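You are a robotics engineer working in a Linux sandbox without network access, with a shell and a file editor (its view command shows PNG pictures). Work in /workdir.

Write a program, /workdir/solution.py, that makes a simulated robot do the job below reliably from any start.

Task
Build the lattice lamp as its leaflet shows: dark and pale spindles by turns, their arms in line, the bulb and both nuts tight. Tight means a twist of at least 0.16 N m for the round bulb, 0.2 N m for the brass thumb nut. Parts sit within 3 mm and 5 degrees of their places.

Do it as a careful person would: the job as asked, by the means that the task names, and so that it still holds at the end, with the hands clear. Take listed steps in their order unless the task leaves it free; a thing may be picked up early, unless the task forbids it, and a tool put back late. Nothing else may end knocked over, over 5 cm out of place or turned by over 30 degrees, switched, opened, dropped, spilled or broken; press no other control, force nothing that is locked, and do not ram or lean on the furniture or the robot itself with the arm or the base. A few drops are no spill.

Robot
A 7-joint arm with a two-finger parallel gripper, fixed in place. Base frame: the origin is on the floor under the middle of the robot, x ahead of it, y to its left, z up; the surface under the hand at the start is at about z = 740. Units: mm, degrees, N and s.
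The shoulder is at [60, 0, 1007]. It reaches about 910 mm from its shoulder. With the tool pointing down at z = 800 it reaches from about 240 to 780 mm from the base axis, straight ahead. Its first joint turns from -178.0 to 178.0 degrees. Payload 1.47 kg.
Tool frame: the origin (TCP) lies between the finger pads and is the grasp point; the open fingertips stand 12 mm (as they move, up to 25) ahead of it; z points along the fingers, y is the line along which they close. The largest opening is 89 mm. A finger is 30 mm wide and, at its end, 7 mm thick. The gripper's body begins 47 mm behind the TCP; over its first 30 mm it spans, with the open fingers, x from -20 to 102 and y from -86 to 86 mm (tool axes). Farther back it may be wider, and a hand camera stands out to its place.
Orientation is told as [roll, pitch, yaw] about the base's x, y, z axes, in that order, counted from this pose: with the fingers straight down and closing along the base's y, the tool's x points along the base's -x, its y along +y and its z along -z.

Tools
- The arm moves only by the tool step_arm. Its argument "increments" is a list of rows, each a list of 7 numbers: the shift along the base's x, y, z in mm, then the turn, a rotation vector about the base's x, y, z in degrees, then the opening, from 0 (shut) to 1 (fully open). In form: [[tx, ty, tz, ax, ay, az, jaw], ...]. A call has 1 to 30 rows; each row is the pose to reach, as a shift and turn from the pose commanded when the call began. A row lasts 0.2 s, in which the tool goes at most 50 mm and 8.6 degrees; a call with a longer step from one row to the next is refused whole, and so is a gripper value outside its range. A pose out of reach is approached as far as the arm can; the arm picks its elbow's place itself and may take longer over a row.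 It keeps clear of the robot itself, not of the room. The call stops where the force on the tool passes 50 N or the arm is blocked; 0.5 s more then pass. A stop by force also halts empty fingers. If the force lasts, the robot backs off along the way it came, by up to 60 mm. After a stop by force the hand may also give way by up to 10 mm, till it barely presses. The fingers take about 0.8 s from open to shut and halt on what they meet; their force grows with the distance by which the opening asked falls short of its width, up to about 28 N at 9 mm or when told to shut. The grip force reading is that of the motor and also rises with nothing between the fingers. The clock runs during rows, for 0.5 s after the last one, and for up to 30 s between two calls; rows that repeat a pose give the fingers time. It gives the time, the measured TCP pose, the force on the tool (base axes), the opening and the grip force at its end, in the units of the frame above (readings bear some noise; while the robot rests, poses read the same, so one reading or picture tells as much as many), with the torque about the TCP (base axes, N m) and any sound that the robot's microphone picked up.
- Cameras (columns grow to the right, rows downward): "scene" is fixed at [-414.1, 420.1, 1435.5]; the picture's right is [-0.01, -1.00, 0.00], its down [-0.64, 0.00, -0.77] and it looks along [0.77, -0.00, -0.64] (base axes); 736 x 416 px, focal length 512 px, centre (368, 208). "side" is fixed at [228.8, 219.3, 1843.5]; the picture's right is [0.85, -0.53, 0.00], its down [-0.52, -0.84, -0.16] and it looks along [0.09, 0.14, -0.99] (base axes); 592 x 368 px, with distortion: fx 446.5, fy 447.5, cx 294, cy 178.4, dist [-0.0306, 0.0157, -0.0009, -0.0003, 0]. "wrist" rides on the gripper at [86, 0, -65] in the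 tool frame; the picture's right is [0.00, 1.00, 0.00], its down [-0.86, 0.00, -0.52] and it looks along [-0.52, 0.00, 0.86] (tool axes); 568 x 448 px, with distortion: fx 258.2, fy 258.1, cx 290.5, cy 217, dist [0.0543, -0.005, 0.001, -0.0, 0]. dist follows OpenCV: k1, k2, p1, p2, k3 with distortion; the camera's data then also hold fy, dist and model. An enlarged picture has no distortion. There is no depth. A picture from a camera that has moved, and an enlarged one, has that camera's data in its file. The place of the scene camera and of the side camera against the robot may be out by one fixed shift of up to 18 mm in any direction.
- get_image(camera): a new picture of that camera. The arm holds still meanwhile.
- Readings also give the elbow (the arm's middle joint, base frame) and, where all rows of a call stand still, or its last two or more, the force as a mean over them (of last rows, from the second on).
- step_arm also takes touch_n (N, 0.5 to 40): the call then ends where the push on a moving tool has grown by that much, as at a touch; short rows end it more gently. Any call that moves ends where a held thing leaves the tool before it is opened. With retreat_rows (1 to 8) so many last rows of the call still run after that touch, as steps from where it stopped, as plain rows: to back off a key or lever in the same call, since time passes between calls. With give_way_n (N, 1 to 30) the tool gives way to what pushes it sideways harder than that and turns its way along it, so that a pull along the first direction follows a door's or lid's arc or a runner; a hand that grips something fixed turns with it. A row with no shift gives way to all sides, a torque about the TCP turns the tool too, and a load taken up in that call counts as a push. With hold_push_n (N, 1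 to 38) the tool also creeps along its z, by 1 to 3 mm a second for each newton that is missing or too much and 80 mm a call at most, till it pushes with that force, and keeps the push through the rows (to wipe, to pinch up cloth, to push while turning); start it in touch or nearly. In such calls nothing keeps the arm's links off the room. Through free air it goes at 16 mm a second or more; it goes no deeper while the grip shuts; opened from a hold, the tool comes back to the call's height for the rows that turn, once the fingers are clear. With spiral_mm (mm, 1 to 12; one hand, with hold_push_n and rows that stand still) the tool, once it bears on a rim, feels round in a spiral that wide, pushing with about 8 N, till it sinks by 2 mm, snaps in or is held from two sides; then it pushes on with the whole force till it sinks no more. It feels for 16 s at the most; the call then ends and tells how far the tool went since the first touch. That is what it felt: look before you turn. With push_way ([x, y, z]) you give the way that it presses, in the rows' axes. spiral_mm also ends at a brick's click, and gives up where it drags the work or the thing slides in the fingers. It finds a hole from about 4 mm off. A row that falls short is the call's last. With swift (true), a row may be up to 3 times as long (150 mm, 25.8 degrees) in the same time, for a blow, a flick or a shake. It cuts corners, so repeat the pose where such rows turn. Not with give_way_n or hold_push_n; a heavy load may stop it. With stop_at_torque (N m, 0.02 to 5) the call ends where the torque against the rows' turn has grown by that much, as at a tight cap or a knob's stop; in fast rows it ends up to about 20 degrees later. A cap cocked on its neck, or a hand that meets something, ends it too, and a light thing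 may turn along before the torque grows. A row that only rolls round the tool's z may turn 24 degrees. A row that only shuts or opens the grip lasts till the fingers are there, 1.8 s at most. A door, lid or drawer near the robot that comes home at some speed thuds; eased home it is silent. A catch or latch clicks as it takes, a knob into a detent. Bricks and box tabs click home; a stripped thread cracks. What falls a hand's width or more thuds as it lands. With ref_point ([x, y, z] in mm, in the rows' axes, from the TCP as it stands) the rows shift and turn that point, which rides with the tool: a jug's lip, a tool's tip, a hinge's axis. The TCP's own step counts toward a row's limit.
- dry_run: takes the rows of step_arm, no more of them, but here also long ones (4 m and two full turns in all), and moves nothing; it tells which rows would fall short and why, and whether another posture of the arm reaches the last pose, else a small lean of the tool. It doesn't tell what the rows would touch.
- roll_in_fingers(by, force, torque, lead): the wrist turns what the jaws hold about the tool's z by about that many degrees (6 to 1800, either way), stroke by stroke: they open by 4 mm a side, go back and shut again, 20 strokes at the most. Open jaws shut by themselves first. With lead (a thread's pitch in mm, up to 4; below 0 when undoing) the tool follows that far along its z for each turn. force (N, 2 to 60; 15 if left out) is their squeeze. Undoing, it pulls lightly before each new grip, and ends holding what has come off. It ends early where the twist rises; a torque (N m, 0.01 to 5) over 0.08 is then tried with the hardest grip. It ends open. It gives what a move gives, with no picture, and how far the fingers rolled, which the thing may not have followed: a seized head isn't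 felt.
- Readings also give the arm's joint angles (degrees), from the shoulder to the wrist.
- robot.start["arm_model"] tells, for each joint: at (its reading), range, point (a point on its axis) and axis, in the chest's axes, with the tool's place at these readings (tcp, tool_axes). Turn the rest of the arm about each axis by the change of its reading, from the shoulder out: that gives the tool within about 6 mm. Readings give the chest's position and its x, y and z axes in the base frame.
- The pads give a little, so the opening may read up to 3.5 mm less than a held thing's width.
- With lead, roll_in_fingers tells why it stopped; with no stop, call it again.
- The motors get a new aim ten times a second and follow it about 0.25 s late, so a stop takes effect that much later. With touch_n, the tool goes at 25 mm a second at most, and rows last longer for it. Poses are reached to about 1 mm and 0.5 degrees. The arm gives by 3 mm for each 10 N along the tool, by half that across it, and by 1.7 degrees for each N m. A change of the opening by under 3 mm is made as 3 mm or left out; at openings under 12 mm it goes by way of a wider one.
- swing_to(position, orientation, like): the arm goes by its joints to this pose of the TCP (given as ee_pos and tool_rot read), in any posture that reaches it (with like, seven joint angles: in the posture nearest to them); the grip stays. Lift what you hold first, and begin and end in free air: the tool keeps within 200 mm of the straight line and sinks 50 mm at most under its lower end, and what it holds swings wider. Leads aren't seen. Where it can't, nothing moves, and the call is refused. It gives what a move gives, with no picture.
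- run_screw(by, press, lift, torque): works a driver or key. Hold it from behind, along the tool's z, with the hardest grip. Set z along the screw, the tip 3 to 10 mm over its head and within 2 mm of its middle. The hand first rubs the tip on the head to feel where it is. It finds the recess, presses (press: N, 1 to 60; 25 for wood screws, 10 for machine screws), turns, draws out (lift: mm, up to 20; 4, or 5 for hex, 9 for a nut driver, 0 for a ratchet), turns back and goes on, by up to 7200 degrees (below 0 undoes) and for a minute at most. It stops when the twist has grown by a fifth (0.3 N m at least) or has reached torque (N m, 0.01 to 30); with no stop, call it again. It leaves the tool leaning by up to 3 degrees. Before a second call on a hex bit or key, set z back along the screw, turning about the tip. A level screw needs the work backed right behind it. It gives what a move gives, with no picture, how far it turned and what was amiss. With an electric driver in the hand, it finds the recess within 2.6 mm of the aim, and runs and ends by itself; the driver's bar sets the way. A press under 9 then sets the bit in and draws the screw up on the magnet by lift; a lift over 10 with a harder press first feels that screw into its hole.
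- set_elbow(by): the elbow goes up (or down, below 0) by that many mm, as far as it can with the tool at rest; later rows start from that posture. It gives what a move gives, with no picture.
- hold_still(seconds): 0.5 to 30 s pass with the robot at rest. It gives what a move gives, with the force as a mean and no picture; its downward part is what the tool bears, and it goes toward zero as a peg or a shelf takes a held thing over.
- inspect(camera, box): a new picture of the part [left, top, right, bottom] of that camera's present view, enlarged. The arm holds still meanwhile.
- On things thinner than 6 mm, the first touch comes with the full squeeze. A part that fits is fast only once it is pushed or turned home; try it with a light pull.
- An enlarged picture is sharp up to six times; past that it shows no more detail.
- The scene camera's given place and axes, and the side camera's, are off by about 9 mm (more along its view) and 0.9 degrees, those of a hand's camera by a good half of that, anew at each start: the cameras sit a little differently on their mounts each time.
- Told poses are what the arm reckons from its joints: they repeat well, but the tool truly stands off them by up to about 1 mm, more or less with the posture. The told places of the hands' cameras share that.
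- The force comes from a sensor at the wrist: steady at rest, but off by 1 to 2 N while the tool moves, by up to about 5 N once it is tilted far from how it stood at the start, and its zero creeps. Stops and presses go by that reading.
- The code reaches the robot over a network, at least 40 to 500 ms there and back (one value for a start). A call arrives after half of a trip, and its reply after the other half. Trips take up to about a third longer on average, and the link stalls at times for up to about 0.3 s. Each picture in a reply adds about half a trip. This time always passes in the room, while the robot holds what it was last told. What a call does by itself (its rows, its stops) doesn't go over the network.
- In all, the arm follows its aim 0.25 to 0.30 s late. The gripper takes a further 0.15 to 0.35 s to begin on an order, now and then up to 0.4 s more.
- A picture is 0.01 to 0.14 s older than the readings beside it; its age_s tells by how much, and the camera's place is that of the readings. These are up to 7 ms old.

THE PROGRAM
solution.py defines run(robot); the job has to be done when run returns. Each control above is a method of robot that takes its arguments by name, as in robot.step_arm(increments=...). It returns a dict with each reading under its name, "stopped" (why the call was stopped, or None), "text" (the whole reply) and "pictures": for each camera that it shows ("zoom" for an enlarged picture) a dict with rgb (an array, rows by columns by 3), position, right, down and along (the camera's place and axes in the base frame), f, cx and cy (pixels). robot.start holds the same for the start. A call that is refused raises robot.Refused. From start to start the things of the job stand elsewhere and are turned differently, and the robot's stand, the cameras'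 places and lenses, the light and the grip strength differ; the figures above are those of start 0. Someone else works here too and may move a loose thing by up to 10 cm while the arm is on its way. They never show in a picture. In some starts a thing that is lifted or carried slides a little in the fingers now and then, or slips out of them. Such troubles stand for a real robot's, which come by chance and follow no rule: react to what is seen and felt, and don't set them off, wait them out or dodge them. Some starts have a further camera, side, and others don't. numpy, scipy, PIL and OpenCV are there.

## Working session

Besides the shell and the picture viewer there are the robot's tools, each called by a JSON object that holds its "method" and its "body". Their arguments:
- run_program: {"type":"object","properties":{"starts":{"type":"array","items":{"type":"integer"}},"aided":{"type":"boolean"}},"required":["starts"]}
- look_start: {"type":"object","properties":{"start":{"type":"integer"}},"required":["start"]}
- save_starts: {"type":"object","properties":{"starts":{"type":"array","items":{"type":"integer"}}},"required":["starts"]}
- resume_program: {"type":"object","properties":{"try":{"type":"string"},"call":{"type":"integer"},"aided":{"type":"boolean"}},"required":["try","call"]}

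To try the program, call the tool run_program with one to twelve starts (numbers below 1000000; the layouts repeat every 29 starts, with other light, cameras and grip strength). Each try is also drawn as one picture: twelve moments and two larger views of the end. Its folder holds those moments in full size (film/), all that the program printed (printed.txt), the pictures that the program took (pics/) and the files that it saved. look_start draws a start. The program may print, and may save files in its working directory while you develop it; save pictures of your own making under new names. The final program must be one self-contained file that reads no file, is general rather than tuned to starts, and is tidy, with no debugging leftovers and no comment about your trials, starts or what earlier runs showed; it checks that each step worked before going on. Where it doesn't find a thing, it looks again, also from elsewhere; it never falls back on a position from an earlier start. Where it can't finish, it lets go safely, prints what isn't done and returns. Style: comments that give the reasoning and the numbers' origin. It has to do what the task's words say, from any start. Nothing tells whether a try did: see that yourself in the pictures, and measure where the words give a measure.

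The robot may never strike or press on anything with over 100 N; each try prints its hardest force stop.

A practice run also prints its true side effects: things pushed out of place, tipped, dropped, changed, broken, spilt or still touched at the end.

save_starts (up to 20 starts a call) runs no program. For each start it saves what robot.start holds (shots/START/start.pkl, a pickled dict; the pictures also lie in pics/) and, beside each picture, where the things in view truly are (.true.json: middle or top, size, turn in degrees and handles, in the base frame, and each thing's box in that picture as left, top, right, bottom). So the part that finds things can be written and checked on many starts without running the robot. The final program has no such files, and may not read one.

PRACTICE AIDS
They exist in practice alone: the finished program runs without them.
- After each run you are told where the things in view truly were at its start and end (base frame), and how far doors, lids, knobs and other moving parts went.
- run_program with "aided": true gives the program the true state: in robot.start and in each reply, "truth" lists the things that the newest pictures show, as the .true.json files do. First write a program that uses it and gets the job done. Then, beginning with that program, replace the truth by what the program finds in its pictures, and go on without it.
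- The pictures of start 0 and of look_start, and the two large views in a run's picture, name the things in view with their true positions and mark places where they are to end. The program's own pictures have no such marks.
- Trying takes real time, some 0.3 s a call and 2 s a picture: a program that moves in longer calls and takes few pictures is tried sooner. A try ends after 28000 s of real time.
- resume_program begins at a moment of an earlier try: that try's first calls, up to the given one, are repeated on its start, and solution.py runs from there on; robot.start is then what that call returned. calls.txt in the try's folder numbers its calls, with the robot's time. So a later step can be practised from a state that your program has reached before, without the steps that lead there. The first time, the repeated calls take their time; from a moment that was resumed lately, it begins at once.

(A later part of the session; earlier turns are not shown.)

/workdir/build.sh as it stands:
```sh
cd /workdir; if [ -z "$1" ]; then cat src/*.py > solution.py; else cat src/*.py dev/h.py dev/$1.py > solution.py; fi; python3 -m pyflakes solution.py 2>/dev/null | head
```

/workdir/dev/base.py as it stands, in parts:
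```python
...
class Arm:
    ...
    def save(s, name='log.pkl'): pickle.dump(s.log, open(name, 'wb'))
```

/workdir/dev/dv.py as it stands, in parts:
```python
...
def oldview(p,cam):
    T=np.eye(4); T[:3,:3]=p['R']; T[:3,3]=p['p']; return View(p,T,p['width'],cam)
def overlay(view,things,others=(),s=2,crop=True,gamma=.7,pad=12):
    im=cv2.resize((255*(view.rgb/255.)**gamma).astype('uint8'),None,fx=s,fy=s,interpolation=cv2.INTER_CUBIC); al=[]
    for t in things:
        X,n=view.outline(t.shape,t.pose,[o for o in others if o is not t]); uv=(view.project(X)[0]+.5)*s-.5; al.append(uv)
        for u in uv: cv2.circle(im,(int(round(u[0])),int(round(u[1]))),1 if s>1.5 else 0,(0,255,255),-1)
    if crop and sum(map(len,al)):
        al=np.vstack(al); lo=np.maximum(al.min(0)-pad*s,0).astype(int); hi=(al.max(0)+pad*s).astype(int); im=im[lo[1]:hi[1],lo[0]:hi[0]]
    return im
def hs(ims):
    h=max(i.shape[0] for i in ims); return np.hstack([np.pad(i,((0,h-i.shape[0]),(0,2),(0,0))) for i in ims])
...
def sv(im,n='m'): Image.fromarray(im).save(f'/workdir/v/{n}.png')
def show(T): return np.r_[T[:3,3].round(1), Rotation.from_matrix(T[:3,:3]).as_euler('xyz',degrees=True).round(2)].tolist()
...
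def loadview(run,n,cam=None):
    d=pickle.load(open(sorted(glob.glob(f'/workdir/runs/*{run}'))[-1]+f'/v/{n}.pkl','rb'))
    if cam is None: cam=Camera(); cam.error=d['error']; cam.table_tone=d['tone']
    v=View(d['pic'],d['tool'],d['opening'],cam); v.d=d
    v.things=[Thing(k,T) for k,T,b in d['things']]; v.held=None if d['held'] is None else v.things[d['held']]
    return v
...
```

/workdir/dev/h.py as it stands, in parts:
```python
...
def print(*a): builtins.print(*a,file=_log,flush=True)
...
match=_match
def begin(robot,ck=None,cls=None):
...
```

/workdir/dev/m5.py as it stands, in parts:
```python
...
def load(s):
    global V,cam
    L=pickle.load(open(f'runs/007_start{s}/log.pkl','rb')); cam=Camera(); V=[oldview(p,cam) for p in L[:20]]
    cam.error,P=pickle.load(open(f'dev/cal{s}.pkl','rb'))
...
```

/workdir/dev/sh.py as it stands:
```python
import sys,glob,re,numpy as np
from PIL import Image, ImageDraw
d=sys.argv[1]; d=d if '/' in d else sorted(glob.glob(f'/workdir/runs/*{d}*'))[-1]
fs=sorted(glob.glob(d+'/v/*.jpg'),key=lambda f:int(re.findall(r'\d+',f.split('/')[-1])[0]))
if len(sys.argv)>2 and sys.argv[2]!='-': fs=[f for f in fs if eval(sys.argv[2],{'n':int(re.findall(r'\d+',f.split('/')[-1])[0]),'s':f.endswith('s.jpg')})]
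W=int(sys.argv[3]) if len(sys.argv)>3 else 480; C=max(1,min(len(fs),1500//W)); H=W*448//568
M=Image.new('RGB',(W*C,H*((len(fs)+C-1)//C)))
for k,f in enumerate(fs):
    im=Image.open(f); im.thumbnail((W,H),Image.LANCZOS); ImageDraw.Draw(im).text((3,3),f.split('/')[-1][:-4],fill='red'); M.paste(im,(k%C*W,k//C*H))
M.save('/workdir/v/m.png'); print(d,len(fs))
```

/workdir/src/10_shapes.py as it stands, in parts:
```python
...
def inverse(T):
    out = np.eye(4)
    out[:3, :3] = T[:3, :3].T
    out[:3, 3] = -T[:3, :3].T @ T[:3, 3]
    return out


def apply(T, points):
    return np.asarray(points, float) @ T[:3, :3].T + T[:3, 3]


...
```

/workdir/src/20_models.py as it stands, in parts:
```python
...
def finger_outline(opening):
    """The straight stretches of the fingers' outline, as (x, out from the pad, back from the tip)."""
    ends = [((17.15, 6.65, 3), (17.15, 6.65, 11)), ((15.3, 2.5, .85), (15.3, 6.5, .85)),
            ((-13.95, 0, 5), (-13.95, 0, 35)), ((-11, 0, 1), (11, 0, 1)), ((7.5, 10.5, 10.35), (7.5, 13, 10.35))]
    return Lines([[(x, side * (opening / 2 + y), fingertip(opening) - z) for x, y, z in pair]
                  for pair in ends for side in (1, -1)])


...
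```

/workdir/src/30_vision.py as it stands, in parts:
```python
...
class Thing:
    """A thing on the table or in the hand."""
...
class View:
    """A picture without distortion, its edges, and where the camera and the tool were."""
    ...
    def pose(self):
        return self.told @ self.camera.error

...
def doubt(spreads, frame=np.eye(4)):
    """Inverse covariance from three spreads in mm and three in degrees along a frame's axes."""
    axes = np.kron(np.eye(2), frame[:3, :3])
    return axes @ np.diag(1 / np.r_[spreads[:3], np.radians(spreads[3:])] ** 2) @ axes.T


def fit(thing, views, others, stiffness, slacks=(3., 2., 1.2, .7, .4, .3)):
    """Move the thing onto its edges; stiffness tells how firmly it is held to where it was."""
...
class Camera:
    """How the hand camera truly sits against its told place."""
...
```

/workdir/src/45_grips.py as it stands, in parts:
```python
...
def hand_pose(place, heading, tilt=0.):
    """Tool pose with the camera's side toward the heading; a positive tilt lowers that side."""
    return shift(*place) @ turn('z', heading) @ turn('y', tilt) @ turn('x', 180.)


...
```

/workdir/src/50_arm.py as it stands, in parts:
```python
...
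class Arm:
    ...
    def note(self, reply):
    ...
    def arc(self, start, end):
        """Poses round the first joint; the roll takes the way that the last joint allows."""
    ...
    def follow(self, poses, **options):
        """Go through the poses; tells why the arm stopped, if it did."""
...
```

```bash
cd /workdir; grep -E '^  #(9[5-9]|10[0-9]|12[6-9]|13[0-2]|15[0-7]|20[2-9]) ' runs/012_start0/log.txt | cut -c1-200
```

```text
  #95 10x[0,0.1,-45.1,0,0,0,0.4]{'touch_n': 6.0} -> [136.7,358.4,790.5] F[1.5,-0.3,0.2] T[0.04,0.18,0.01] w37.6 j[59,16,39,137,-54,64,-27] 
  #96 1x[0,0,0,0,0,0,0] -> [136.4,358.4,791.5] F[1.4,-0.4,0.2] T[0.05,0.18,0.02] w22.8  
  #97 3x[0,0,14,0,0,0,0] -> [136.4,357.9,804.9] F[1.7,-0.4,-0.1] T[0.04,0.2,0.01] w22.8  
  #98 3x[0,0,36,0,0,0,0] -> [136.6,357.6,840.6] F[1.4,-0.4,0] T[0.05,0.17,0.01] w22.8  
  #99 6x[-0,-0.6,177.3,-0.1,0,-0,0] -> [136.6,357.3,1018.4] F[1.6,-0.5,0.1] T[0.05,0.2,0.01] w22.8  
  #100 7x[204.3,88.3,-0,0.2,-0.1,-49.5,0] -> [340.6,446.1,1018] F[0.4,0,-0.3] T[-0.03,0.04,-0.03] w22.8  
  #101 set_elbow{'by': 200} -> [340.5,446,1017.9] F[0.3,0,-0.3] T[-0.03,0.03,-0.03] w22.8  
  #103 2x[0.4,-1,-14.2,2,-1.8,-2.4,0] -> [341,444.9,1004.8] F[0.3,0,-0.2] T[-0.02,0.03,-0.02] w22.8  
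  #104 11x[-0,0,-10.2,-0,-0,-0,0]{'touch_n': 4.0} -> [341.6,444.3,998.6] F[0.5,-0.9,-0.7] T[-0.06,0.04,-0.04] w22.8 j[67,33,6,70,-30,106,-41] stopped in row 8: the force on the tool changed by as much
  #106 2x[0,0,0,0,0,0,0]{'hold_push_n': 6,'spiral_mm': 4,'push_way': [0,0,-1]} -> [343.1,444.7,919.4] F[0.5,0,0] T[0,0.04,-0.01] w22.8  
  #107 21x[0,0,-82.7,0.5,-1,0.2,0]{'touch_n': 6.0} -> [342.9,444.1,861.7] F[0.6,0,-0.2] T[-0.01,0.04,-0.03] w22.8 j[65,39,7,82,-30,90,-33] stopped in row 17: the force on the tool changed by as much a
  #108 1x[0,0,0,0,0,0,0.4] -> [342.9,444.2,861.7] F[0.4,0,-0.1] T[-0.02,0.03,-0.03] w34.0  
  #109 4x[0,0,15,0,0,0,0.4] -> [343,444.2,876.7] F[0.4,0,-0.1] T[-0.01,0.05,-0.03] w34.0  
  #126 21x[40.6,-247.8,0,-16.9,-35.9,138.7,0] -> [482.8,354.2,1018.6] F[0.1,0.2,-0.2] T[-0.02,0.01,0.02] w22.8 j[50,17,-1,88,-22,80,-23] 
  #127 6x[-8.3,-65,-0.1,-27.3,14.2,32,0] -> [474.2,289.1,1018.9] F[0.5,0.1,-0.4] T[-0.03,0.04,-0.02] w22.8  
  #129 2x[-0.4,0.3,-14.2,2.1,-1.8,-2.6,0] -> [474.1,289.7,1003.9] F[0.3,0.2,-0.2] T[-0.04,0.03,-0.02] w22.8  
  #130 10x[0,-0.1,-9.9,-0,0,-0,0]{'touch_n': 4.0} -> [474.5,288.8,993.9] F[0.5,-0.1,-0.1] T[0,0.05,-0.02] w22.8 j[50,16,1,96,-35,86,-53] 
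  #131 30x[-0,0,-117.7,0,0,-0,0]{'touch_n': 6.0} -> [474.9,288.7,967.5] F[2.2,1.4,-2.1] T[-0.05,0.02,-0.02] w22.8 j[49,18,1,99,-36,84,-51] stopped in row 9: the force on the tool changed by as much as
  #132 1x[0,0,0,0,0,0,0.4] -> [473.8,288.7,969.5] F[0.4,0.1,0] T[0,0.04,-0.02] w34.0  
  #150 5x[0.2,-0.1,-163.2,0,-0,0,0] -> [368.2,409.8,853.1] F[0.2,-0.1,0.5] T[-0.02,-0.04,0.02] w18.0  
  #152 2x[-0.3,2.4,-13,-0,1.2,-1.5,0] -> [368.3,412.5,840.2] F[0.3,-0.1,0.7] T[-0.02,-0.05,0.02] w18.0  
  #153 11x[-0,0,-10.1,0,-0,0.1,0]{'touch_n': 4.0} -> [368.9,412.2,837.2] F[0.8,-0.4,1] T[-0.08,-0.06,0.03] w18.0 j[44,19,-2,118,42,50,64] stopped in row 8: the force on the tool changed by as much as 
  #155 2x[0,0,0,0,0,0,0]{'hold_push_n': 6,'spiral_mm': 4,'push_way': [0,0,-1]} -> [369.1,411.6,829.7] F[0.6,-0.3,1.5] T[-0.06,-0.03,0.04] w18.0  stopped in row 2: it sank and bears again,or is held fr
  #156 5x[0,0,-4.5,-0.3,1.1,0.2,0]{'touch_n': 4.0} -> [369.6,411.7,829.7] F[0.4,0,1.4] T[-0.04,-0.02,0.03] w18.0  stopped in row 4: the force on the tool changed by as much as was aske
  #157 1x[0,0,0,0,0,0,0.3] -> [369.6,411.7,829.6] F[0.4,0.1,0.9] T[-0.06,-0.02,0.04] w26.8  
  #202 5x[0.1,-0.1,-141.2,0,0,-0,0] -> [388.3,387.7,854.9] F[-0.2,-0.4,2.7] T[0.04,0.01,0.03] w18.0  
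  #204 2x[0.1,1.6,-13.9,0.3,-0.3,-0.1,0] -> [389.1,390.5,852] F[-5.3,-5.8,22.1] T[-0.24,0.24,0.04] w18.0  
  #205 22x[-0.9,-1.1,-21.1,0.3,-0.3,-0.2,0]{'touch_n': 4.0} -> [389.8,391,839.8] F[0,0.1,1.2] T[0.03,-0.01,0.03] w17.6 j[53,17,-3,118,1,44,99] stopped in row 17: the force on the tool changed by as mu
  #207 2x[0,0,0,0,0,0,0]{'hold_push_n': 6,'spiral_mm': 4,'push_way': [0,0,-1]} -> [386,387.2,822] F[0.1,0.1,1.2] T[0.01,-0.01,0.03] w17.6  stopped in row 2: it sank and bears again,or is held from two
  #208 5x[0,0,4.4,0.3,0.3,0.2,0]{'touch_n': 4.0} -> [386,387.1,826.2] F[0,0,0.3] T[0.02,-0.02,0.03] w17.6  
  #209 1x[0,0,0,0,0,0,0.3] -> [385.9,387.5,826.3] F[0,0.1,0.5] T[0,-0.03,0.04] w27.6  
```

View /workdir/v/m.png

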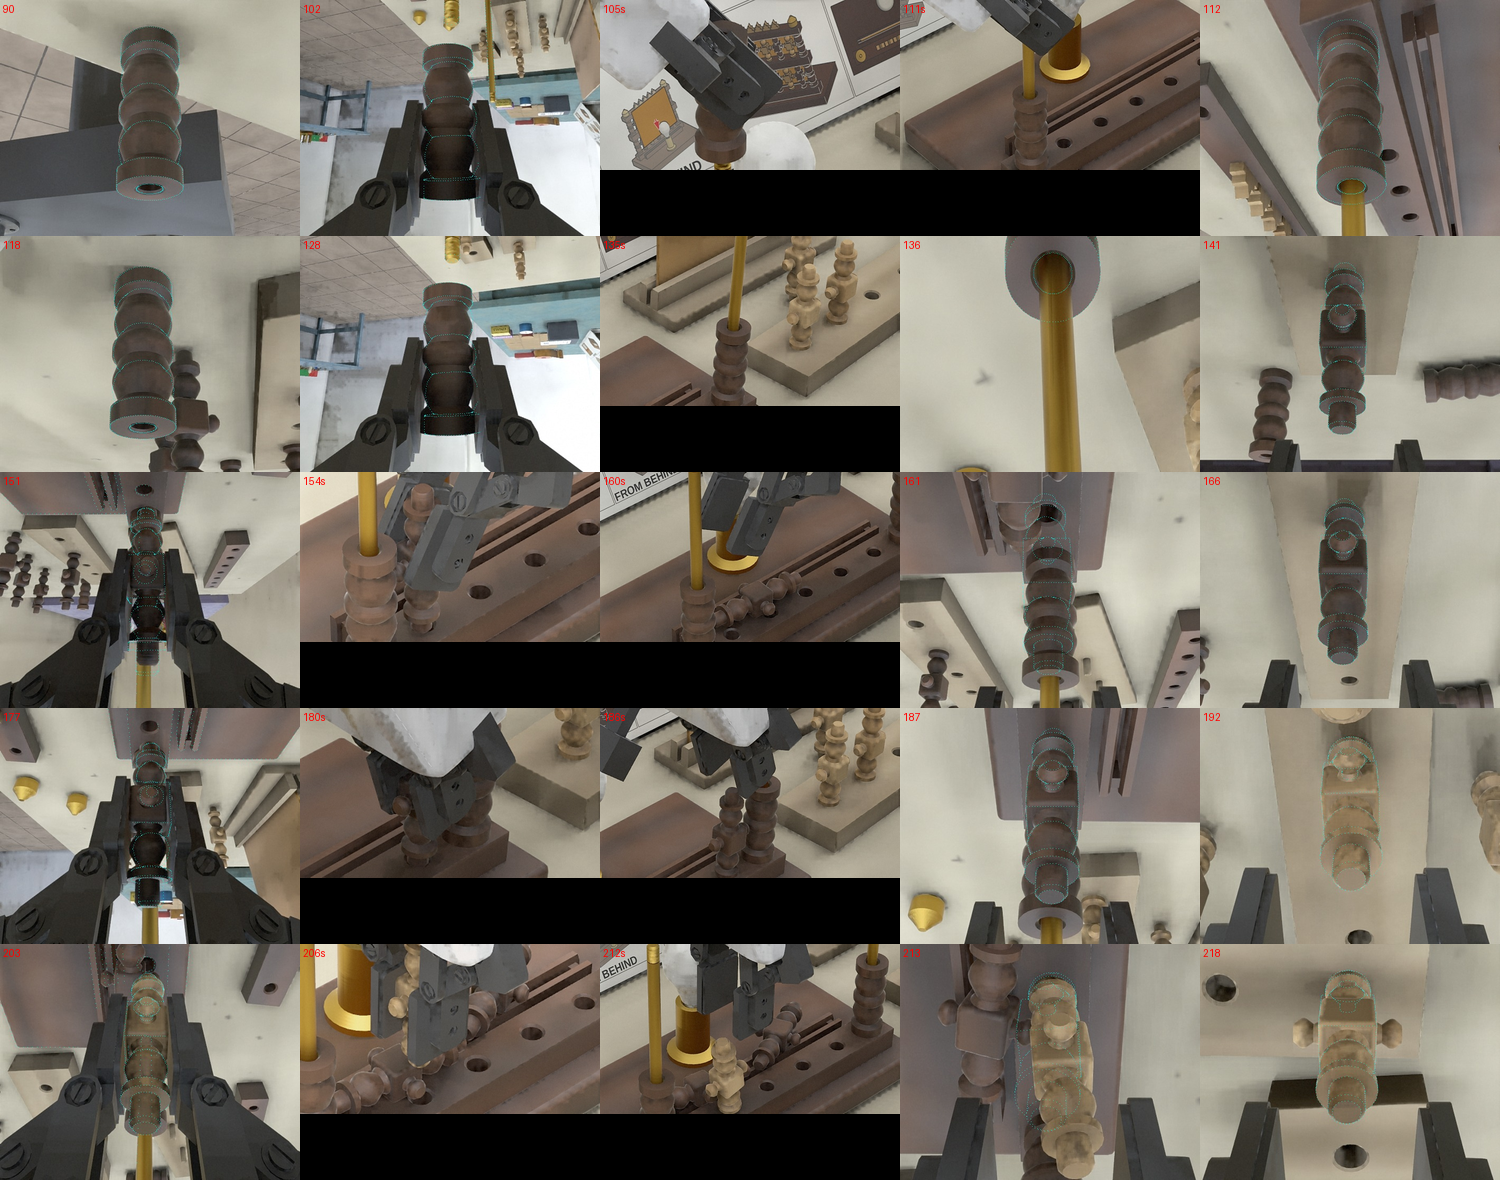

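```bash
cd /workdir; python3 dev/sh.py 012_start0 "n in (102,151,154,218)" 740; python3 - <<'E'
from PIL import Image
d='/workdir/runs/012_start0/v/'
M=Image.new('RGB',(1500,1180))
for k,f in enumerate(('102','151','154s','218')):
    im=Image.open(d+f+'.jpg'); s=min(750/im.width,590/im.height); M.paste(im.resize((int(im.width*s),int(im.height*s)),Image.BICUBIC),(k%2*750,k//2*590))
M.save('/workdir/v/m.png')
E
```

```text
/workdir/runs/012_start0 4
```

View /workdir/v/m.png

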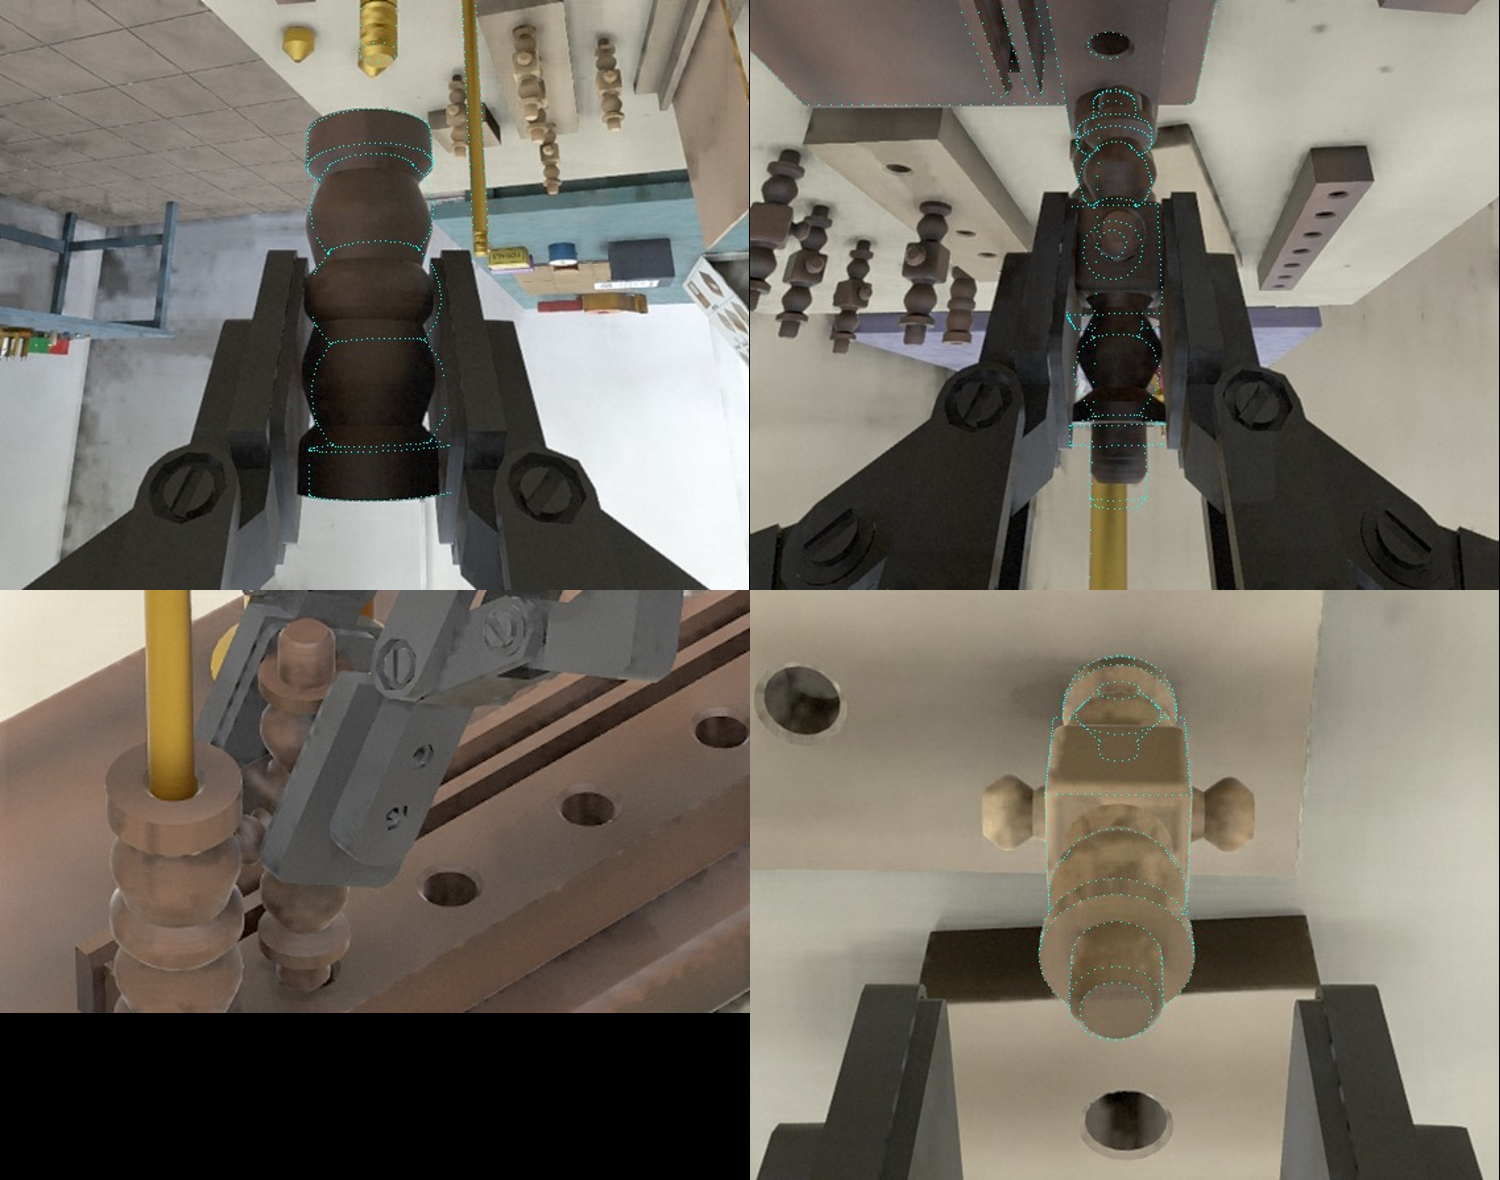

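```bash
cd /workdir; cat > dev/m10.py <<'E'
exec(open('/workdir/dev/dv.py').read())
ims=[]
for n in (102,151,177,203):
    v=loadview('012_start0',n); t=v.held; v.opening=60
    im=overlay(v,[t],s=2.2,gamma=.45,pad=8); ims.append(im); print(n,v.f,match(t,[v],()))
sv(hs(ims))
E
python3 dev/m10.py
```

```text
102 489.0 (np.float64(0.2694655877422372), 467)
151 430.1 (np.float64(0.3584371564723714), 512)
177 450.1 (np.float64(0.45038228615109943), 545)
203 507.2 (np.float64(0.557222170513844), 545)
```

View /workdir/v/m.png

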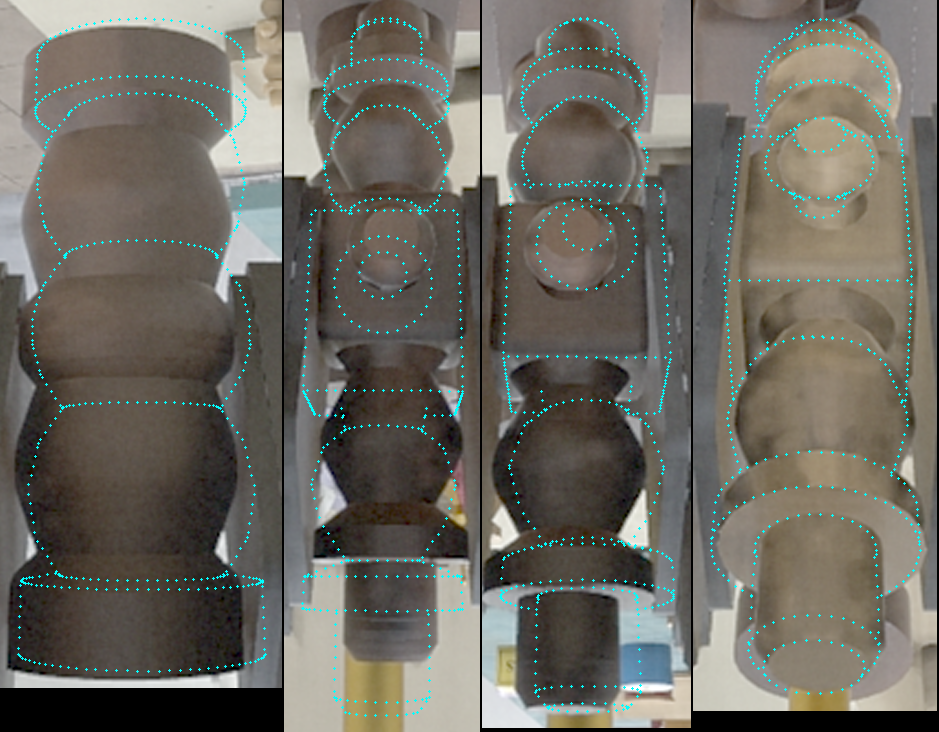

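```bash
cd /workdir; cat > dev/m10.py <<'E'
exec(open('/workdir/dev/dv.py').read())
ims=[]
for n in (90,102,112,118,128,136,141,151,161,166,177,187,192,203,218):
    v=loadview('012_start0',n); f=Thing('f',v.tool.copy(),finger_outline(v.opening)); fit(f,[v],(),doubt([1,3,1,.05,.05,.05],v.tool))
    print(n,show(inverse(v.tool)@v.told),v.middle,v.f,v.d['pic'].get('age_s'),show(inverse(v.tool)@f.pose)[:3],match(f,[v],()))
E
python3 dev/m10.py; sed -n '/#140 /,/#151 /p' runs/012_start0/log.txt | cut -c1-170
```

```text
90 [84.8, -0.8, -64.6, -31.08, -0.01, 90.01] [282.  387.3] 660.9 0.107 [0.0, 0.0, 0.0] (0.0, 0)
102 [85.4, -1.1, -65.0, -31.08, 0.07, 90.0] [279.8 129.7] 489.0 0.093 [-1.4, -1.3, -0.4] (np.float64(0.6307289597064586), 124)
112 [85.7, -0.8, -64.6, -31.22, -0.07, 90.11] [297.3 538. ] 736.2 0.107 [0.0, 0.0, 0.0] (0.0, 0)
118 [86.3, 1.4, -64.9, -31.03, 0.02, 90.04] [278.4 389.3] 658.8 0.104 [0.0, 0.0, 0.0] (0.0, 0)
128 [85.9, -0.9, -64.9, -31.1, 0.03, 90.07] [279.9 132.3] 484.9 0.107 [-1.3, -1.3, 0.0] (np.float64(0.6814010439998617), 124)
136 [85.4, -0.5, -65.0, -31.14, -0.14, 90.22] [ 335.5 1074. ] 1305.8 0.089 [0.0, 0.0, 0.0] (0.0, 0)
141 [86.2, 1.5, -64.6, -31.11, 0.02, 90.02] [278.3 300.9] 683.1 0.096 [-1.1, 1.0, 0.5] (np.float64(0.9789626979446148), 40)
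151 [85.9, 1.5, -64.5, -31.15, -0.02, 90.04] [280.4  92.6] 430.1 0.109 [-1.5, 0.8, 0.5] (np.float64(0.7619410548650495), 124)
161 [86.6, 1.1, -65.1, -31.21, 0.01, 90.05] [280.6 317.1] 725.6 0.105 [-0.3, 0.6, -0.7] (np.float64(0.9939335172755309), 30)
166 [85.9, 1.2, -65.8, -31.14, -0.11, 90.06] [283.4 262. ] 757.2 0.116 [-1.0, 0.5, -1.2] (np.float64(0.9920414866796161), 56)
177 [85.4, -1.3, -65.8, -31.13, 0.02, 90.03] [280.1  73.6] 450.1 0.109 [-1.0, -1.4, -0.3] (np.float64(0.6283486767918142), 124)
187 [85.9, -1.0, -65.2, -31.15, -0.1, 90.09] [288.1 266.7] 815.9 0.104 [-0.9, -1.8, -0.8] (np.float64(0.9958964920269993), 43)
192 [86.1, -1.1, -65.3, -31.19, 0.05, 90.09] [277.8 181.5] 981.0 0.12 [-0.7, -1.7, -0.8] (np.float64(0.995472737023122), 64)
203 [86.6, 1.5, -65.7, -31.14, -0.02, 90.02] [278.7  31.7] 507.2 0.094 [-0.6, 0.6, -0.7] (np.float64(0.7774325208676025), 124)
218 [85.0, -0.1, -65.0, -31.08, -0.01, 90.05] [281.4 177.7] 980.4 0.092 [-2.2, -0.6, 0.2] (np.float64(0.9927936230120751), 66)
  #140 5x[0,0,-165.4,0,-0,-0,0.4] -> [263.4,674.4,865.6] F[0.2,0.3,0.8] T[-0.06,-0.04,0.04] w31.2  
look 0.8324914074078278 [258.4, 680.9, 750.6, 0.0, -0.0, 134.9]
plan 2.2417028665979113 30 True [263.7, 675.6, 803.6, 180.0, 30.0, -45.1] [368.5, 410.4, 825.6, -180.0, 30.0, -49.4]
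  #142 1x[0,0,0,0,0,0,0.4] -> [263,674.4,865.3] F[0.2,0.1,0.7] T[-0.03,-0.03,0.02] w30.8  
  #143 1x[-0,1.6,-15.4,0,0,0.7,0.4] -> [262.9,676.6,849.6] F[0.2,-0.1,0.7] T[-0.01,-0.05,0.01] w30.8  
  #144 9x[0,0,-45,0,0,0,0.4]{'touch_n': 6.0} -> [262.8,676,804.7] F[0,0.2,0.9] T[-0.07,-0.07,0.03] w30.8 j[62,51,6,75,32,48,91] 
  #145 1x[0,0,0,0,0,0,0] -> [263.8,675.8,805.4] F[0.1,0,0.9] T[-0.05,-0.06,0.02] w18.0  
grip 18.0 27.6 [0.1 0.  0.9]
  #146 3x[0,0,14,0,0,0,0] -> [263.7,675.8,819.3] F[0.3,-0.1,0.5] T[-0.02,-0.03,0.03] w18.0  
  #147 3x[0,0,36,0,0,0,0] -> [263.4,676.1,855.7] F[0.3,0.1,0.4] T[-0.04,-0.02,0.03] w18.0  
  #148 5x[-0.1,0.4,161.9,-0,-0.1,-0.3,0] -> [263.3,676.4,1017] F[0.5,0,0.8] T[-0.02,-0.02,0.03] w18.0  
  #149 8x[105.1,-265.8,-0.3,0,0.1,-4,0] -> [367.7,410.9,1016.3] F[0.5,0.4,0.6] T[-0.08,-0.01,0.04] w18.0  
  #150 5x[0.2,-0.1,-163.2,0,-0,0,0] -> [368.2,409.8,853.1] F[0.2,-0.1,0.5] T[-0.02,-0.04,0.02] w18.0  
in hand (np.float64(0.4366099117554671), 229) [1.49 0.1  0.32] [ 0.08  0.69 -1.78]
plinth (np.float64(0.6993104854046327), 142) [-0.8, 1.1, 0.0, 0.0, 0.0, -0.0]
  #152 2x[-0.3,2.4,-13,-0,1.2,-1.5,0] -> [368.3,412.5,840.2] F[0.3,-0.1,0.7] T[-0.02,-0.05,0.02] w18.0  
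  #153 11x[-0,0,-10.1,0,-0,0.1,0]{'touch_n': 4.0} -> [368.9,412.2,837.2] F[0.8,-0.4,1] T[-0.08,-0.06,0.03] w18.0 j[44,19,-2,118,42,50,64] stopped in row 8: the force on t
ENTRY sp 1.510701253276352 [ 0.8 -0.4  1. ]
CHECKPOINT 154 stuck
  #155 2x[0,0,0,0,0,0,0]{'hold_push_n': 6,'spiral_mm': 4,'push_way': [0,0,-1]} -> [369.1,411.6,829.7] F[0.6,-0.3,1.5] T[-0.06,-0.03,0.04] w18.0  stopped in row 2: it sank
    TEXT mean force: [1.11, -1.33, 4.57] | joints allow a turn about the tool's z of: [120.0, -310.0] | the tool went since the first touch: [-0.8, -1.0, -6.5] | stopped 
AFTER [ 0.95 -1.09 -5.99]
  #156 5x[0,0,-4.5,-0.3,1.1,0.2,0]{'touch_n': 4.0} -> [369.6,411.7,829.7] F[0.4,0,1.4] T[-0.04,-0.02,0.03] w18.0  stopped in row 4: the force on the tool changed by as mu
SEAT sp [0.5  0.1  3.01] [0.4 0.  1.4]
  #157 1x[0,0,0,0,0,0,0.3] -> [369.6,411.7,829.6] F[0.4,0.1,0.9] T[-0.06,-0.02,0.04] w26.8  
  #158 3x[0,0,15,0,0,0,0.3] -> [369.5,411.8,844.5] F[0.2,0.1,0.8] T[-0.04,-0.05,0.02] w26.8  
  #159 3x[0,0,45,0,0,0,0.3] -> [369.2,411.3,889.7] F[0.2,0.1,0.8] T[-0.05,-0.05,0.02] w26.8  
CHECK (np.float64(0.3883842799891171), 489) [-0.1, 0.8, 0.2, 0.9, 0.5, -3.5]
CHECKPOINT 161 sp
plan 2.4847782973919075 20 True [329.8, 607.9, 805.1, -180.0, 20.0, -45.8] [454.1, 311.9, 826.7, 180.0, 20.0, 130.5]
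  #162 1x[0,0,0,0,0,0,0.4] -> [369.2,411.3,889.2] F[0.3,0.1,0.8] T[-0.04,-0.03,0.02] w30.8  
  #163 4x[-0.2,-0.3,119.6,0,0,0,0.4] -> [369.1,411.4,1008.9] F[0.1,0,0.6] T[-0.02,-0.06,0.02] w30.8  
  #164 6x[-39.4,196.5,0.1,-7.7,-7.3,5.3,0.4] -> [330,608.2,1009] F[0.2,-0.1,0.7] T[0.01,-0.04,0.02] w30.8  
  #165 5x[-0,-0.1,-144.1,0.1,-0,-0.1,0.4] -> [329.3,607.9,864.5] F[0.2,0.1,0.5] T[-0.02,-0.02,0.03] w30.8  
look 0.8663308093557648 [326.3, 613.3, 750.7, 0.0, -0.0, 134.7]
plan 2.48489955611428 20 True [329.9, 609.6, 804.8, 180.0, 20.0, -45.4] [454.1, 311.9, 826.7, 180.0, 20.0, 130.5]
  #167 1x[0,0,0,0,0,0,0.4] -> [329.4,608,865] F[0.1,0.1,0.7] T[-0.02,-0.04,0.02] w30.8  
  #168 1x[0.3,1.7,-15.2,0.1,-0.1,0.3,0.4] -> [330.5,609.9,850.6] F[0.3,0.1,1.1] T[-0.03,-0.03,0.03] w30.8  
  #169 10x[-0.1,-0.1,-45.2,-0,-0.1,0,0.4]{'touch_n': 6.0} -> [329.9,610,805.2] F[0.2,0,0.7] T[-0.01,-0.02,0.02] w30.8 j[58,45,3,81,23,50,92] 
  #170 1x[0,0,0,0,0,0,0] -> [329.9,609.9,805.4] F[-0.1,-0.1,0.9] T[-0.01,-0.05,0.01] w18.0  
grip 18.0 28.1 [-0.1 -0.1  0.9]
  #171 3x[0,0,14,0,0,0,0] -> [330.1,609.7,819.4] F[0.1,0.1,0.4] T[-0.03,-0.02,0.02] w18.0  
  #172 3x[0,0,36,0,0,0,0] -> [329.8,609.3,855.6] F[0.1,0.2,0.4] T[-0.05,-0.03,0.03] w18.0  
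  #173 4x[-0.1,-0.4,120.4,0.1,0.1,-0.1,0] -> [329.4,608.2,974.6] F[-0.2,0.2,0] T[-0.02,-0.06,0.02] w18.0  
  #174 21x[118.2,-250,0,-4,-16.5,148.7,0] -> [447.7,358.9,975.5] F[0.4,0,0.2] T[0.01,0.05,0.01] w18.0 j[39,10,10,104,-17,66,-46] 
  #175 4x[6.2,-47.3,0,-11.9,3.6,26.5,0] -> [454.5,311.3,975.1] F[0.2,0.2,0.1] T[-0.01,0.02,0.01] w18.0  
  #176 4x[-0.1,0.1,-121.8,0,-0,0,0] -> [453.9,311.7,852.8] F[0.2,0.2,0.3] T[0.01,0.02,0.01] w18.0  
in hand (np.float64(0.46516661837992984), 217) [-0.91 -0.2   0.55] [ 0.04 -0.99  0.8 ]
plinth (np.float64(0.7799599375758712), 152) [2.3, -0.9, 0.1, 0.0, -0.0, -0.0]
  #178 2x[0.3,-1.4,-13.5,0.6,0.8,0.7,0] -> [454.1,310.2,840.1] F[0.1,0.1,0.1] T[0,0.01,0.01] w18.0  
  #179 11x[0.1,0.1,-10,0,0,0,0]{'touch_n': 4.0} -> [455.4,310,834.5] F[2.5,0.1,1.1] T[0.03,-0.09,0.02] w18.0 j[39,18,7,118,-29,49,-66] stopped in row 10: the force on the
ENTRY sp -1.563340846658889 [2.5 0.1 1.1]
CHECKPOINT 180 stuck
  #181 2x[0,0,0,0,0,0,0]{'hold_push_n': 6,'spiral_mm': 4,'push_way': [0,0,-1]} -> [456.4,309.7,827.3] F[1.1,0.4,0.5] T[0.05,-0.02,0.03] w18.0  stopped in row 2: it sank a
    TEXT mean force: [1.7, -0.14, 3.77] | joints allow a turn about the tool's z of: [300.0, -110.0] | the tool went since the first touch: [0.9, -0.2, -6.7] | stopped in
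AFTER [ 2.02 -0.78 -8.76]
  #182 2x[0,0,-1.7,-0.1,-0.1,-0.1,0]{'touch_n': 4.0} -> [456.4,309.7,827.3] F[0.4,0,0.7] T[0.02,0,0.03] w18.0  stopped in row 2: the force on the tool changed by as much 
SEAT sp [0.   0.   0.24] [0.4 0.  0.7]
  #183 1x[0,0,0,0,0,0,0.3] -> [456.4,309.7,827.3] F[0.3,-0.1,0.2] T[0.03,0.04,0.03] w26.8  
  #184 4x[0,0,15,0,0,0,0.3] -> [456.6,309.9,842.7] F[0.1,0.1,0.1] T[0.01,0.01,0.02] w26.8  
  #185 4x[0,0,45,0,0,0,0.3] -> [456.6,310,887.6] F[0.2,0,0.2] T[0.01,0.03,0.02] w26.8  
CHECK (np.float64(0.8461918395775088), 540) [-0.1, 0.5, -0.1, -0.0, 0.1, 0.9]
CHECKPOINT 187 sp
plan 1.8250001756628247 0 True [608.6, 181.2, 806.0, -180.0, -0.0, 132.6] [388.1, 387.8, 827.8, -180.0, 0.0, -49.5]
  #188 1x[0,0,0,0,0,0,0.4] -> [456.5,310,887.2] F[0.3,0.2,0.1] T[-0.01,0.03,0.02] w30.8  
  #189 4x[0,0.2,119.8,-0,0,0.1,0.4] -> [456.7,309.2,1006.5] F[0.1,0.2,0.1] T[-0.01,0,0.02] w30.8  
  #190 6x[152.1,-128.6,0.1,14.2,12.4,1.1,0.4] -> [608.4,182.2,1007] F[-0.1,0.1,0.1] T[0.02,-0.03,0.03] w30.8  
  #191 5x[0,-0.2,-141.2,0,0,0,0.4] -> [609.1,180.7,866.5] F[0.1,0.2,0.6] T[-0.01,-0.01,0.02] w30.8  
look 0.8334189426897857 [608.5, 180.5, 750.7, -0.0, 0.0, 134.9]
plan 1.8250006625397108 0 True [608.5, 180.5, 805.7, 180.0, 0.0, 134.9] [388.1, 387.8, 827.8, -180.0, 0.0, -49.5]
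  #193 1x[0,0,0,0,0,0,0.4] -> [609.1,180.8,866.6] F[0,0.1,0.5] T[-0.01,-0.02,0.02] w30.8  
  #194 1x[-0.3,-0.6,-15.5,0,-0,2.3,0.4] -> [608.8,180.7,851.2] F[0,0.1,0.5] T[0,-0.02,0.03] w30.8  
  #195 10x[-0.1,-0,-45.1,0,0,0,0.4]{'touch_n': 6.0} -> [608.3,180.5,805.8] F[0.1,0.2,0.4] T[-0.02,-0.01,0.03] w30.8 j[17,31,1,102,-1,47,-116] 
  #196 1x[0,0,0,0,0,0,0] -> [608.5,180.8,806.4] F[-0.1,0,0.8] T[0.01,-0.04,0.02] w18.0  
grip 18.0 27.5 [-0.1  0.   0.8]
  #197 3x[0,0,14,0,0,0,0] -> [609,180.9,819.9] F[0.1,0.1,0.3] T[0,-0.01,0.02] w18.0  
  #198 3x[0,0,36,0,0,0,0] -> [608.1,180.6,856] F[0.1,0.1,0.2] T[0,-0.01,0.02] w18.0  
  #199 5x[-0.4,-0,140.1,0.1,0.2,0,0] -> [608.1,180.5,994.8] F[0,0.1,0.3] T[-0.01,-0.03,0.03] w18.0  
  #200 20x[-169.3,178.3,0.2,-0.1,0.1,-147.5,0] -> [438.6,358.8,995.4] F[0.1,0.1,0.4] T[0,-0.01,0.03] w18.0 j[43,9,0,101,0,70,56] 
  #201 5x[-50.6,28.9,0.1,0.1,0,-36.9,0] -> [387.5,388.1,996] F[-0.1,-0.1,0.3] T[0.04,-0.03,0.02] w18.0  
  #202 5x[0.1,-0.1,-141.2,0,0,-0,0] -> [388.3,387.7,854.9] F[-0.2,-0.4,2.7] T[0.04,0.01,0.03] w18.0  
in hand (np.float64(0.7371209012171349), 465) [-0.06  0.62  0.13] [-0.47 -0.02 -0.13]
plinth (np.float64(0.6144042340591328), 129) [-1.2, 0.5, -0.0, 0.0, 0.0, 0.0]
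  #204 2x[0.1,1.6,-13.9,0.3,-0.3,-0.1,0] -> [389.1,390.5,852] F[-5.3,-5.8,22.1] T[-0.24,0.24,0.04] w18.0  
  #205 22x[-0.9,-1.1,-21.1,0.3,-0.3,-0.2,0]{'touch_n': 4.0} -> [389.8,391,839.8] F[0,0.1,1.2] T[0.03,-0.01,0.03] w17.6 j[53,17,-3,118,1,44,99] stopped in row 17: the forc
ENTRY sp 2.9333564388894047 [0.  0.1 1.2]
CHECKPOINT 206 stuck
  #207 2x[0,0,0,0,0,0,0]{'hold_push_n': 6,'spiral_mm': 4,'push_way': [0,0,-1]} -> [386,387.2,822] F[0.1,0.1,1.2] T[0.01,-0.01,0.03] w17.6  stopped in row 2: it sank and b
    TEXT mean force: [-0.51, -0.67, 5.5] | joints allow a turn about the tool's z of: [80.0, -310.0] | the tool went since the first touch: [-3.8, -3.2, -17.9] | stopped 
AFTER [ -2.23  -2.17 -14.87]
  #208 5x[0,0,4.4,0.3,0.3,0.2,0]{'touch_n': 4.0} -> [386,387.1,826.2] F[0,0,0.3] T[0.02,-0.02,0.03] w17.6  
SEAT sp [ 0.   -0.1  -1.67] [0.  0.  0.3]
  #209 1x[0,0,0,0,0,0,0.3] -> [385.9,387.5,826.3] F[0,0.1,0.5] T[0,-0.03,0.04] w27.6  
  #210 3x[0,0,15,0,0,0,0.3] -> [386.4,387,842] F[0.1,0.1,0.4] T[0,-0.01,0.03] w27.6  
  #211 4x[0,0,45,0,0,0,0.3] -> [386.4,387.3,886.2] F[0,0,0.5] T[0.01,-0.02,0.04] w27.6  
CHECK (np.float64(0.4070347987386736), 541) [-1.7, -0.5, 0.0, -0.1, 1.9, 4.7]
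CHECKPOINT 213 sp
plan 1.8250002178008844 0 True [710.0, 79.1, 805.9, -180.0, 0.0, 46.0] [434.5, 334.3, 827.7, 180.0, -0.0, 130.5]
  #214 1x[0,0,0,0,0,0,0.4] -> [386.4,387.3,886.1] F[-0.1,0.1,0.4] T[0,-0.05,0.04] w31.6  
  #215 2x[0.2,0.1,59.8,-0,0,-0.1,0.4] -> [386.6,387.3,946.4] F[-0.2,0.1,0.4] T[0,-0.07,0.03] w31.6  
  #216 13x[323.6,-308.2,-0.1,-0.6,0.1,95.8,0.4] -> [710,80,947.6] F[0.1,0.2,0.5] T[-0.02,-0.02,0.03] w31.6 j[8,40,-1,64,0,77,-39] 
  #217 3x[0,-0,-80.2,-0,0,-0,0.4] -> [710.6,79,866.7] F[-0.1,0.1,0.5] T[-0.02,-0.03,0.03] w31.6  
look 0.7941282139930438 [709.6, 79.7, 750.6, 0.0, 0.1, 45.8]
plan 1.8250021773838723 0 True [709.7, 79.8, 805.6, -180.0, 0.1, 45.8] [434.5, 334.3, 827.7, 180.0, -0.0, 130.5]
  #219 1x[0,0,0,0,0,0,0.4] -> [710.5,79.1,866.7] F[0,0.1,0.5] T[-0.02,-0.02,0.03] w31.6  
  #220 1x[-0.5,0.7,-15.5,-0,0,-0.2,0.4] -> [709.8,80.3,851.8] F[0,0.1,0.4] T[-0.01,-0.02,0.03] w31.6  
  #221 10x[-0,-0.1,-45.2,0,0,-0,0.4]{'touch_n': 6.0} -> [710.2,79.9,818.4] F[0,-0.1,2] T[0.02,0,0.03] w31.9 j[9,46,-2,75,2,59,-40] stopped in row 10: the force on the too
```

```bash
cd /workdir; cat > dev/m10.py <<'E'
exec(open('/workdir/dev/dv.py').read())
for n in (90,102,112,118,128,136,141,151,161,166,177,187,192,203,218):
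    v=loadview('012_start0',n); print(n,show(v.tool),(v.told[:3,3]-apply(v.tool,[86,0,-65])).round(1))
for s in (1,4,10,17):
    L=pickle.load(open(f'runs/007_start{s}/log.pkl','rb')); cam=Camera(); V=[oldview(p,cam) for p in L[:24]]
    D=np.array([v.told[:3,3]-apply(v.tool,[86,0,-65]) for v in V]); print(s); print(D[::2].T.round(1))
    print(np.array([v.tool[:3,:3].T@d for v,d in zip(V,D)])[::2].T.round(1))
E
python3 dev/m10.py; python3 - <<'E'
import pickle
d=pickle.load(open('/workdir/runs/012_start0/v/102.pkl','rb')); print({k:v for k,v in d['pic'].items() if k!='rgb'})
E
```

```text
90 [145.2, 363.6, 850.8, 180.0, 39.9, 75.0] [-1.1 -0.9  0.5]
102 [340.5, 446.0, 1017.9, -179.7, 39.9, 115.8] [-0.8 -0.9  0.4]
112 [342.9, 443.8, 922.3, 178.0, 39.0, 112.4] [-0.6 -0.8 -0.2]
118 [442.8, 600.8, 851.1, 179.8, 40.2, -60.3] [-1.1 -0.8 -0.2]
128 [474.2, 289.1, 1018.9, -179.5, 40.0, 115.9] [-0.8 -0.5 -0. ]
136 [474.2, 288.9, 1029.2, 176.8, 38.7, 111.0] [-0.3 -0.6  0.3]
141 [263.4, 674.4, 865.6, -179.7, 29.9, -46.0] [-1.1 -1.  -0.5]
151 [368.2, 409.8, 853.1, 179.8, 29.9, -49.7] [-1.4 -0.7 -0.4]
161 [369.2, 411.3, 889.7, 179.7, 30.5, -51.3] [-0.5 -1.1 -0.3]
166 [329.3, 607.9, 864.5, 179.6, 20.0, -45.6] [-0.7 -1.   0.7]
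177 [453.9, 311.7, 852.8, 180.0, 19.9, 130.5] [-0.8 -1.   1. ]
187 [456.6, 310.0, 887.6, -179.8, 18.9, 131.5] [-0.7 -0.7  0.3]
192 [609.1, 180.7, 866.5, -179.9, 0.2, 132.5] [-0.9 -0.6  0.3]
203 [388.3, 387.7, 854.9, -179.8, -0.1, -49.5] [-0.7 -1.4  0.7]
218 [710.6, 79.0, 866.7, 180.0, 0.1, 46.0] [-0.7 -0.6  0.1]
1
[[-1.4 -1.2 -1.2 -1.2 -1.6 -0.1 -1.1 -0.7 -0.9 -1.2 -0.2 -0.9]
 [-0.3  0.2  0.5  0.   0.2 -0.3  0.  -0.2  0.4  0.1  0.3  0.1]
 [ 0.4  0.1  0.3  0.3  0.8  0.9  1.3  0.2  0.6  1.1  0.5  0.5]]
[[-0.7  0.3  1.   1.   1.7  0.2 -0.6 -0.3 -0.6  0.1  0.3  0. ]
 [-1.1 -1.2 -0.8 -0.6 -0.1  0.3  0.4  0.6  0.6  1.2 -0.3 -0.9]
 [-0.6  0.   0.   0.  -0.3 -0.9 -1.5 -0.3 -0.7 -1.1 -0.4 -0.5]]
4
[[ 0.3 -0.2 -0.4 -0.7 -0.3  0.3 -0.1 -0.  -0.2  0.1  0.1  0.1]
 [ 1.8  1.7  2.2  2.1  1.7  1.4  1.3  1.   0.1  1.1  1.9  2. ]
 [ 0.8  0.7  1.1  0.6  0.8  0.7  0.9  0.9  1.2  0.8  0.6  0.7]]
[[ 1.7  1.8  2.5  2.1  1.1 -0.1 -0.6 -0.6  0.1 -0.9  1.8  1.9]
 [-0.9 -0.5  0.1  0.8  1.4 -1.4 -1.  -0.5  0.2  0.1 -0.8 -0.8]
 [-0.3 -0.3 -0.5 -0.1 -0.5 -0.7 -1.1 -1.2 -1.2 -1.1 -0.2 -0.2]]
10
[[ 1.1  1.2  1.   0.6  0.5  2.   2.3  1.4  1.   0.4  0.2  1. ]
 [ 1.5  1.4  1.4  1.5  1.2  0.2 -0.2  0.5 -0.5 -1.6  1.3  1.3]
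 [ 0.7  0.8  0.4  0.3  0.4  0.7  1.1  0.5  1.1  1.   0.9  0.8]]
[[ 2.   1.7  1.1  0.6  0.   2.   2.2  0.5  1.   1.7  1.5  1.8]
 [ 0.1  1.   1.4  1.5  1.3 -0.7 -1.1 -1.4 -0.8 -0.6 -0.2  0.5]
 [-0.2 -0.4 -0.2 -0.2 -0.4 -0.2 -0.6 -0.4 -0.9 -0.5 -0.6 -0.4]]
17
[[ 1.5  1.2  1.1  1.1  1.   2.2  2.1  1.9  1.2  1.3  1.2  1.4]
 [-0.1  0.4  0.8  0.8  0.1  0.  -0.2 -0.7 -0.1 -0.3  0.5  0.5]
 [ 0.1  0.9  0.2  0.6  0.5  0.6  0.3  1.1  0.6  0.6  0.2  0.9]]
[[ 0.6  0.6  0.3 -0.2 -0.8  2.2  2.   2.   0.7  0.5  0.8  1. ]
 [ 1.4  1.2  1.3  1.3  0.3 -0.3 -0.9 -1.  -1.1 -1.3  1.   1.2]
 [ 0.1 -0.7 -0.2 -0.7 -0.7 -0.   0.3 -0.6 -0.5 -0.5  0.  -0.6]]
{'position': array([ 293.1,  542.2, 1013. ]), 'right': array([ 0.9014,  0.4329, -0.0032]), 'down': array([ 0.1437, -0.2924,  0.9454]), 'along': array([ 0.4084, -0.8527, -0.3259]), 'f': 489.0, 'cx': 280.3, 'cy': 130.2, 'age_s': 0.093}
```

```bash
cd /workdir; cat > dev/x5.py <<'E'
def run(robot):
    w=begin(robot,('009_start0',47)); a=w.arm; r=robot
    for p,h,t in (((640,0,1000),40,0),((500,200,1050),140,20),((400,400,1050),-60,30),((200,500,1050),60,-30),((200,500,1020),60,-30),((200,500,1050),60,-30),((500,0,950),-100,0)):
        a.follow(a.arc(a.pose,hand_pose(p,h,t))); P=a.pose.copy()
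        for k in range(3):
            rep=r.inspect(camera='wrist',box=[200,200,300,280]) if k<2 else r.hold_still(seconds=1.)
            if k==0: print(list(rep)) if h==40 else 0
            if 'ee_pos' in rep: a.note(rep)
            s=f"moved {a.pose[:3,3]-P[:3,3]} vs aim {a.pose[:3,3]-p}"
            if k<2:
                v=View(rep['pictures']['zoom'],a.pose,40,a.camera); s+=f" d {v.told[:3,3]-apply(a.pose,[86,0,-65])} {show(inverse(a.pose)@v.told)[3:]}"
            print(k,s)
E
bash build.sh x5
```

```text
(no output)
```

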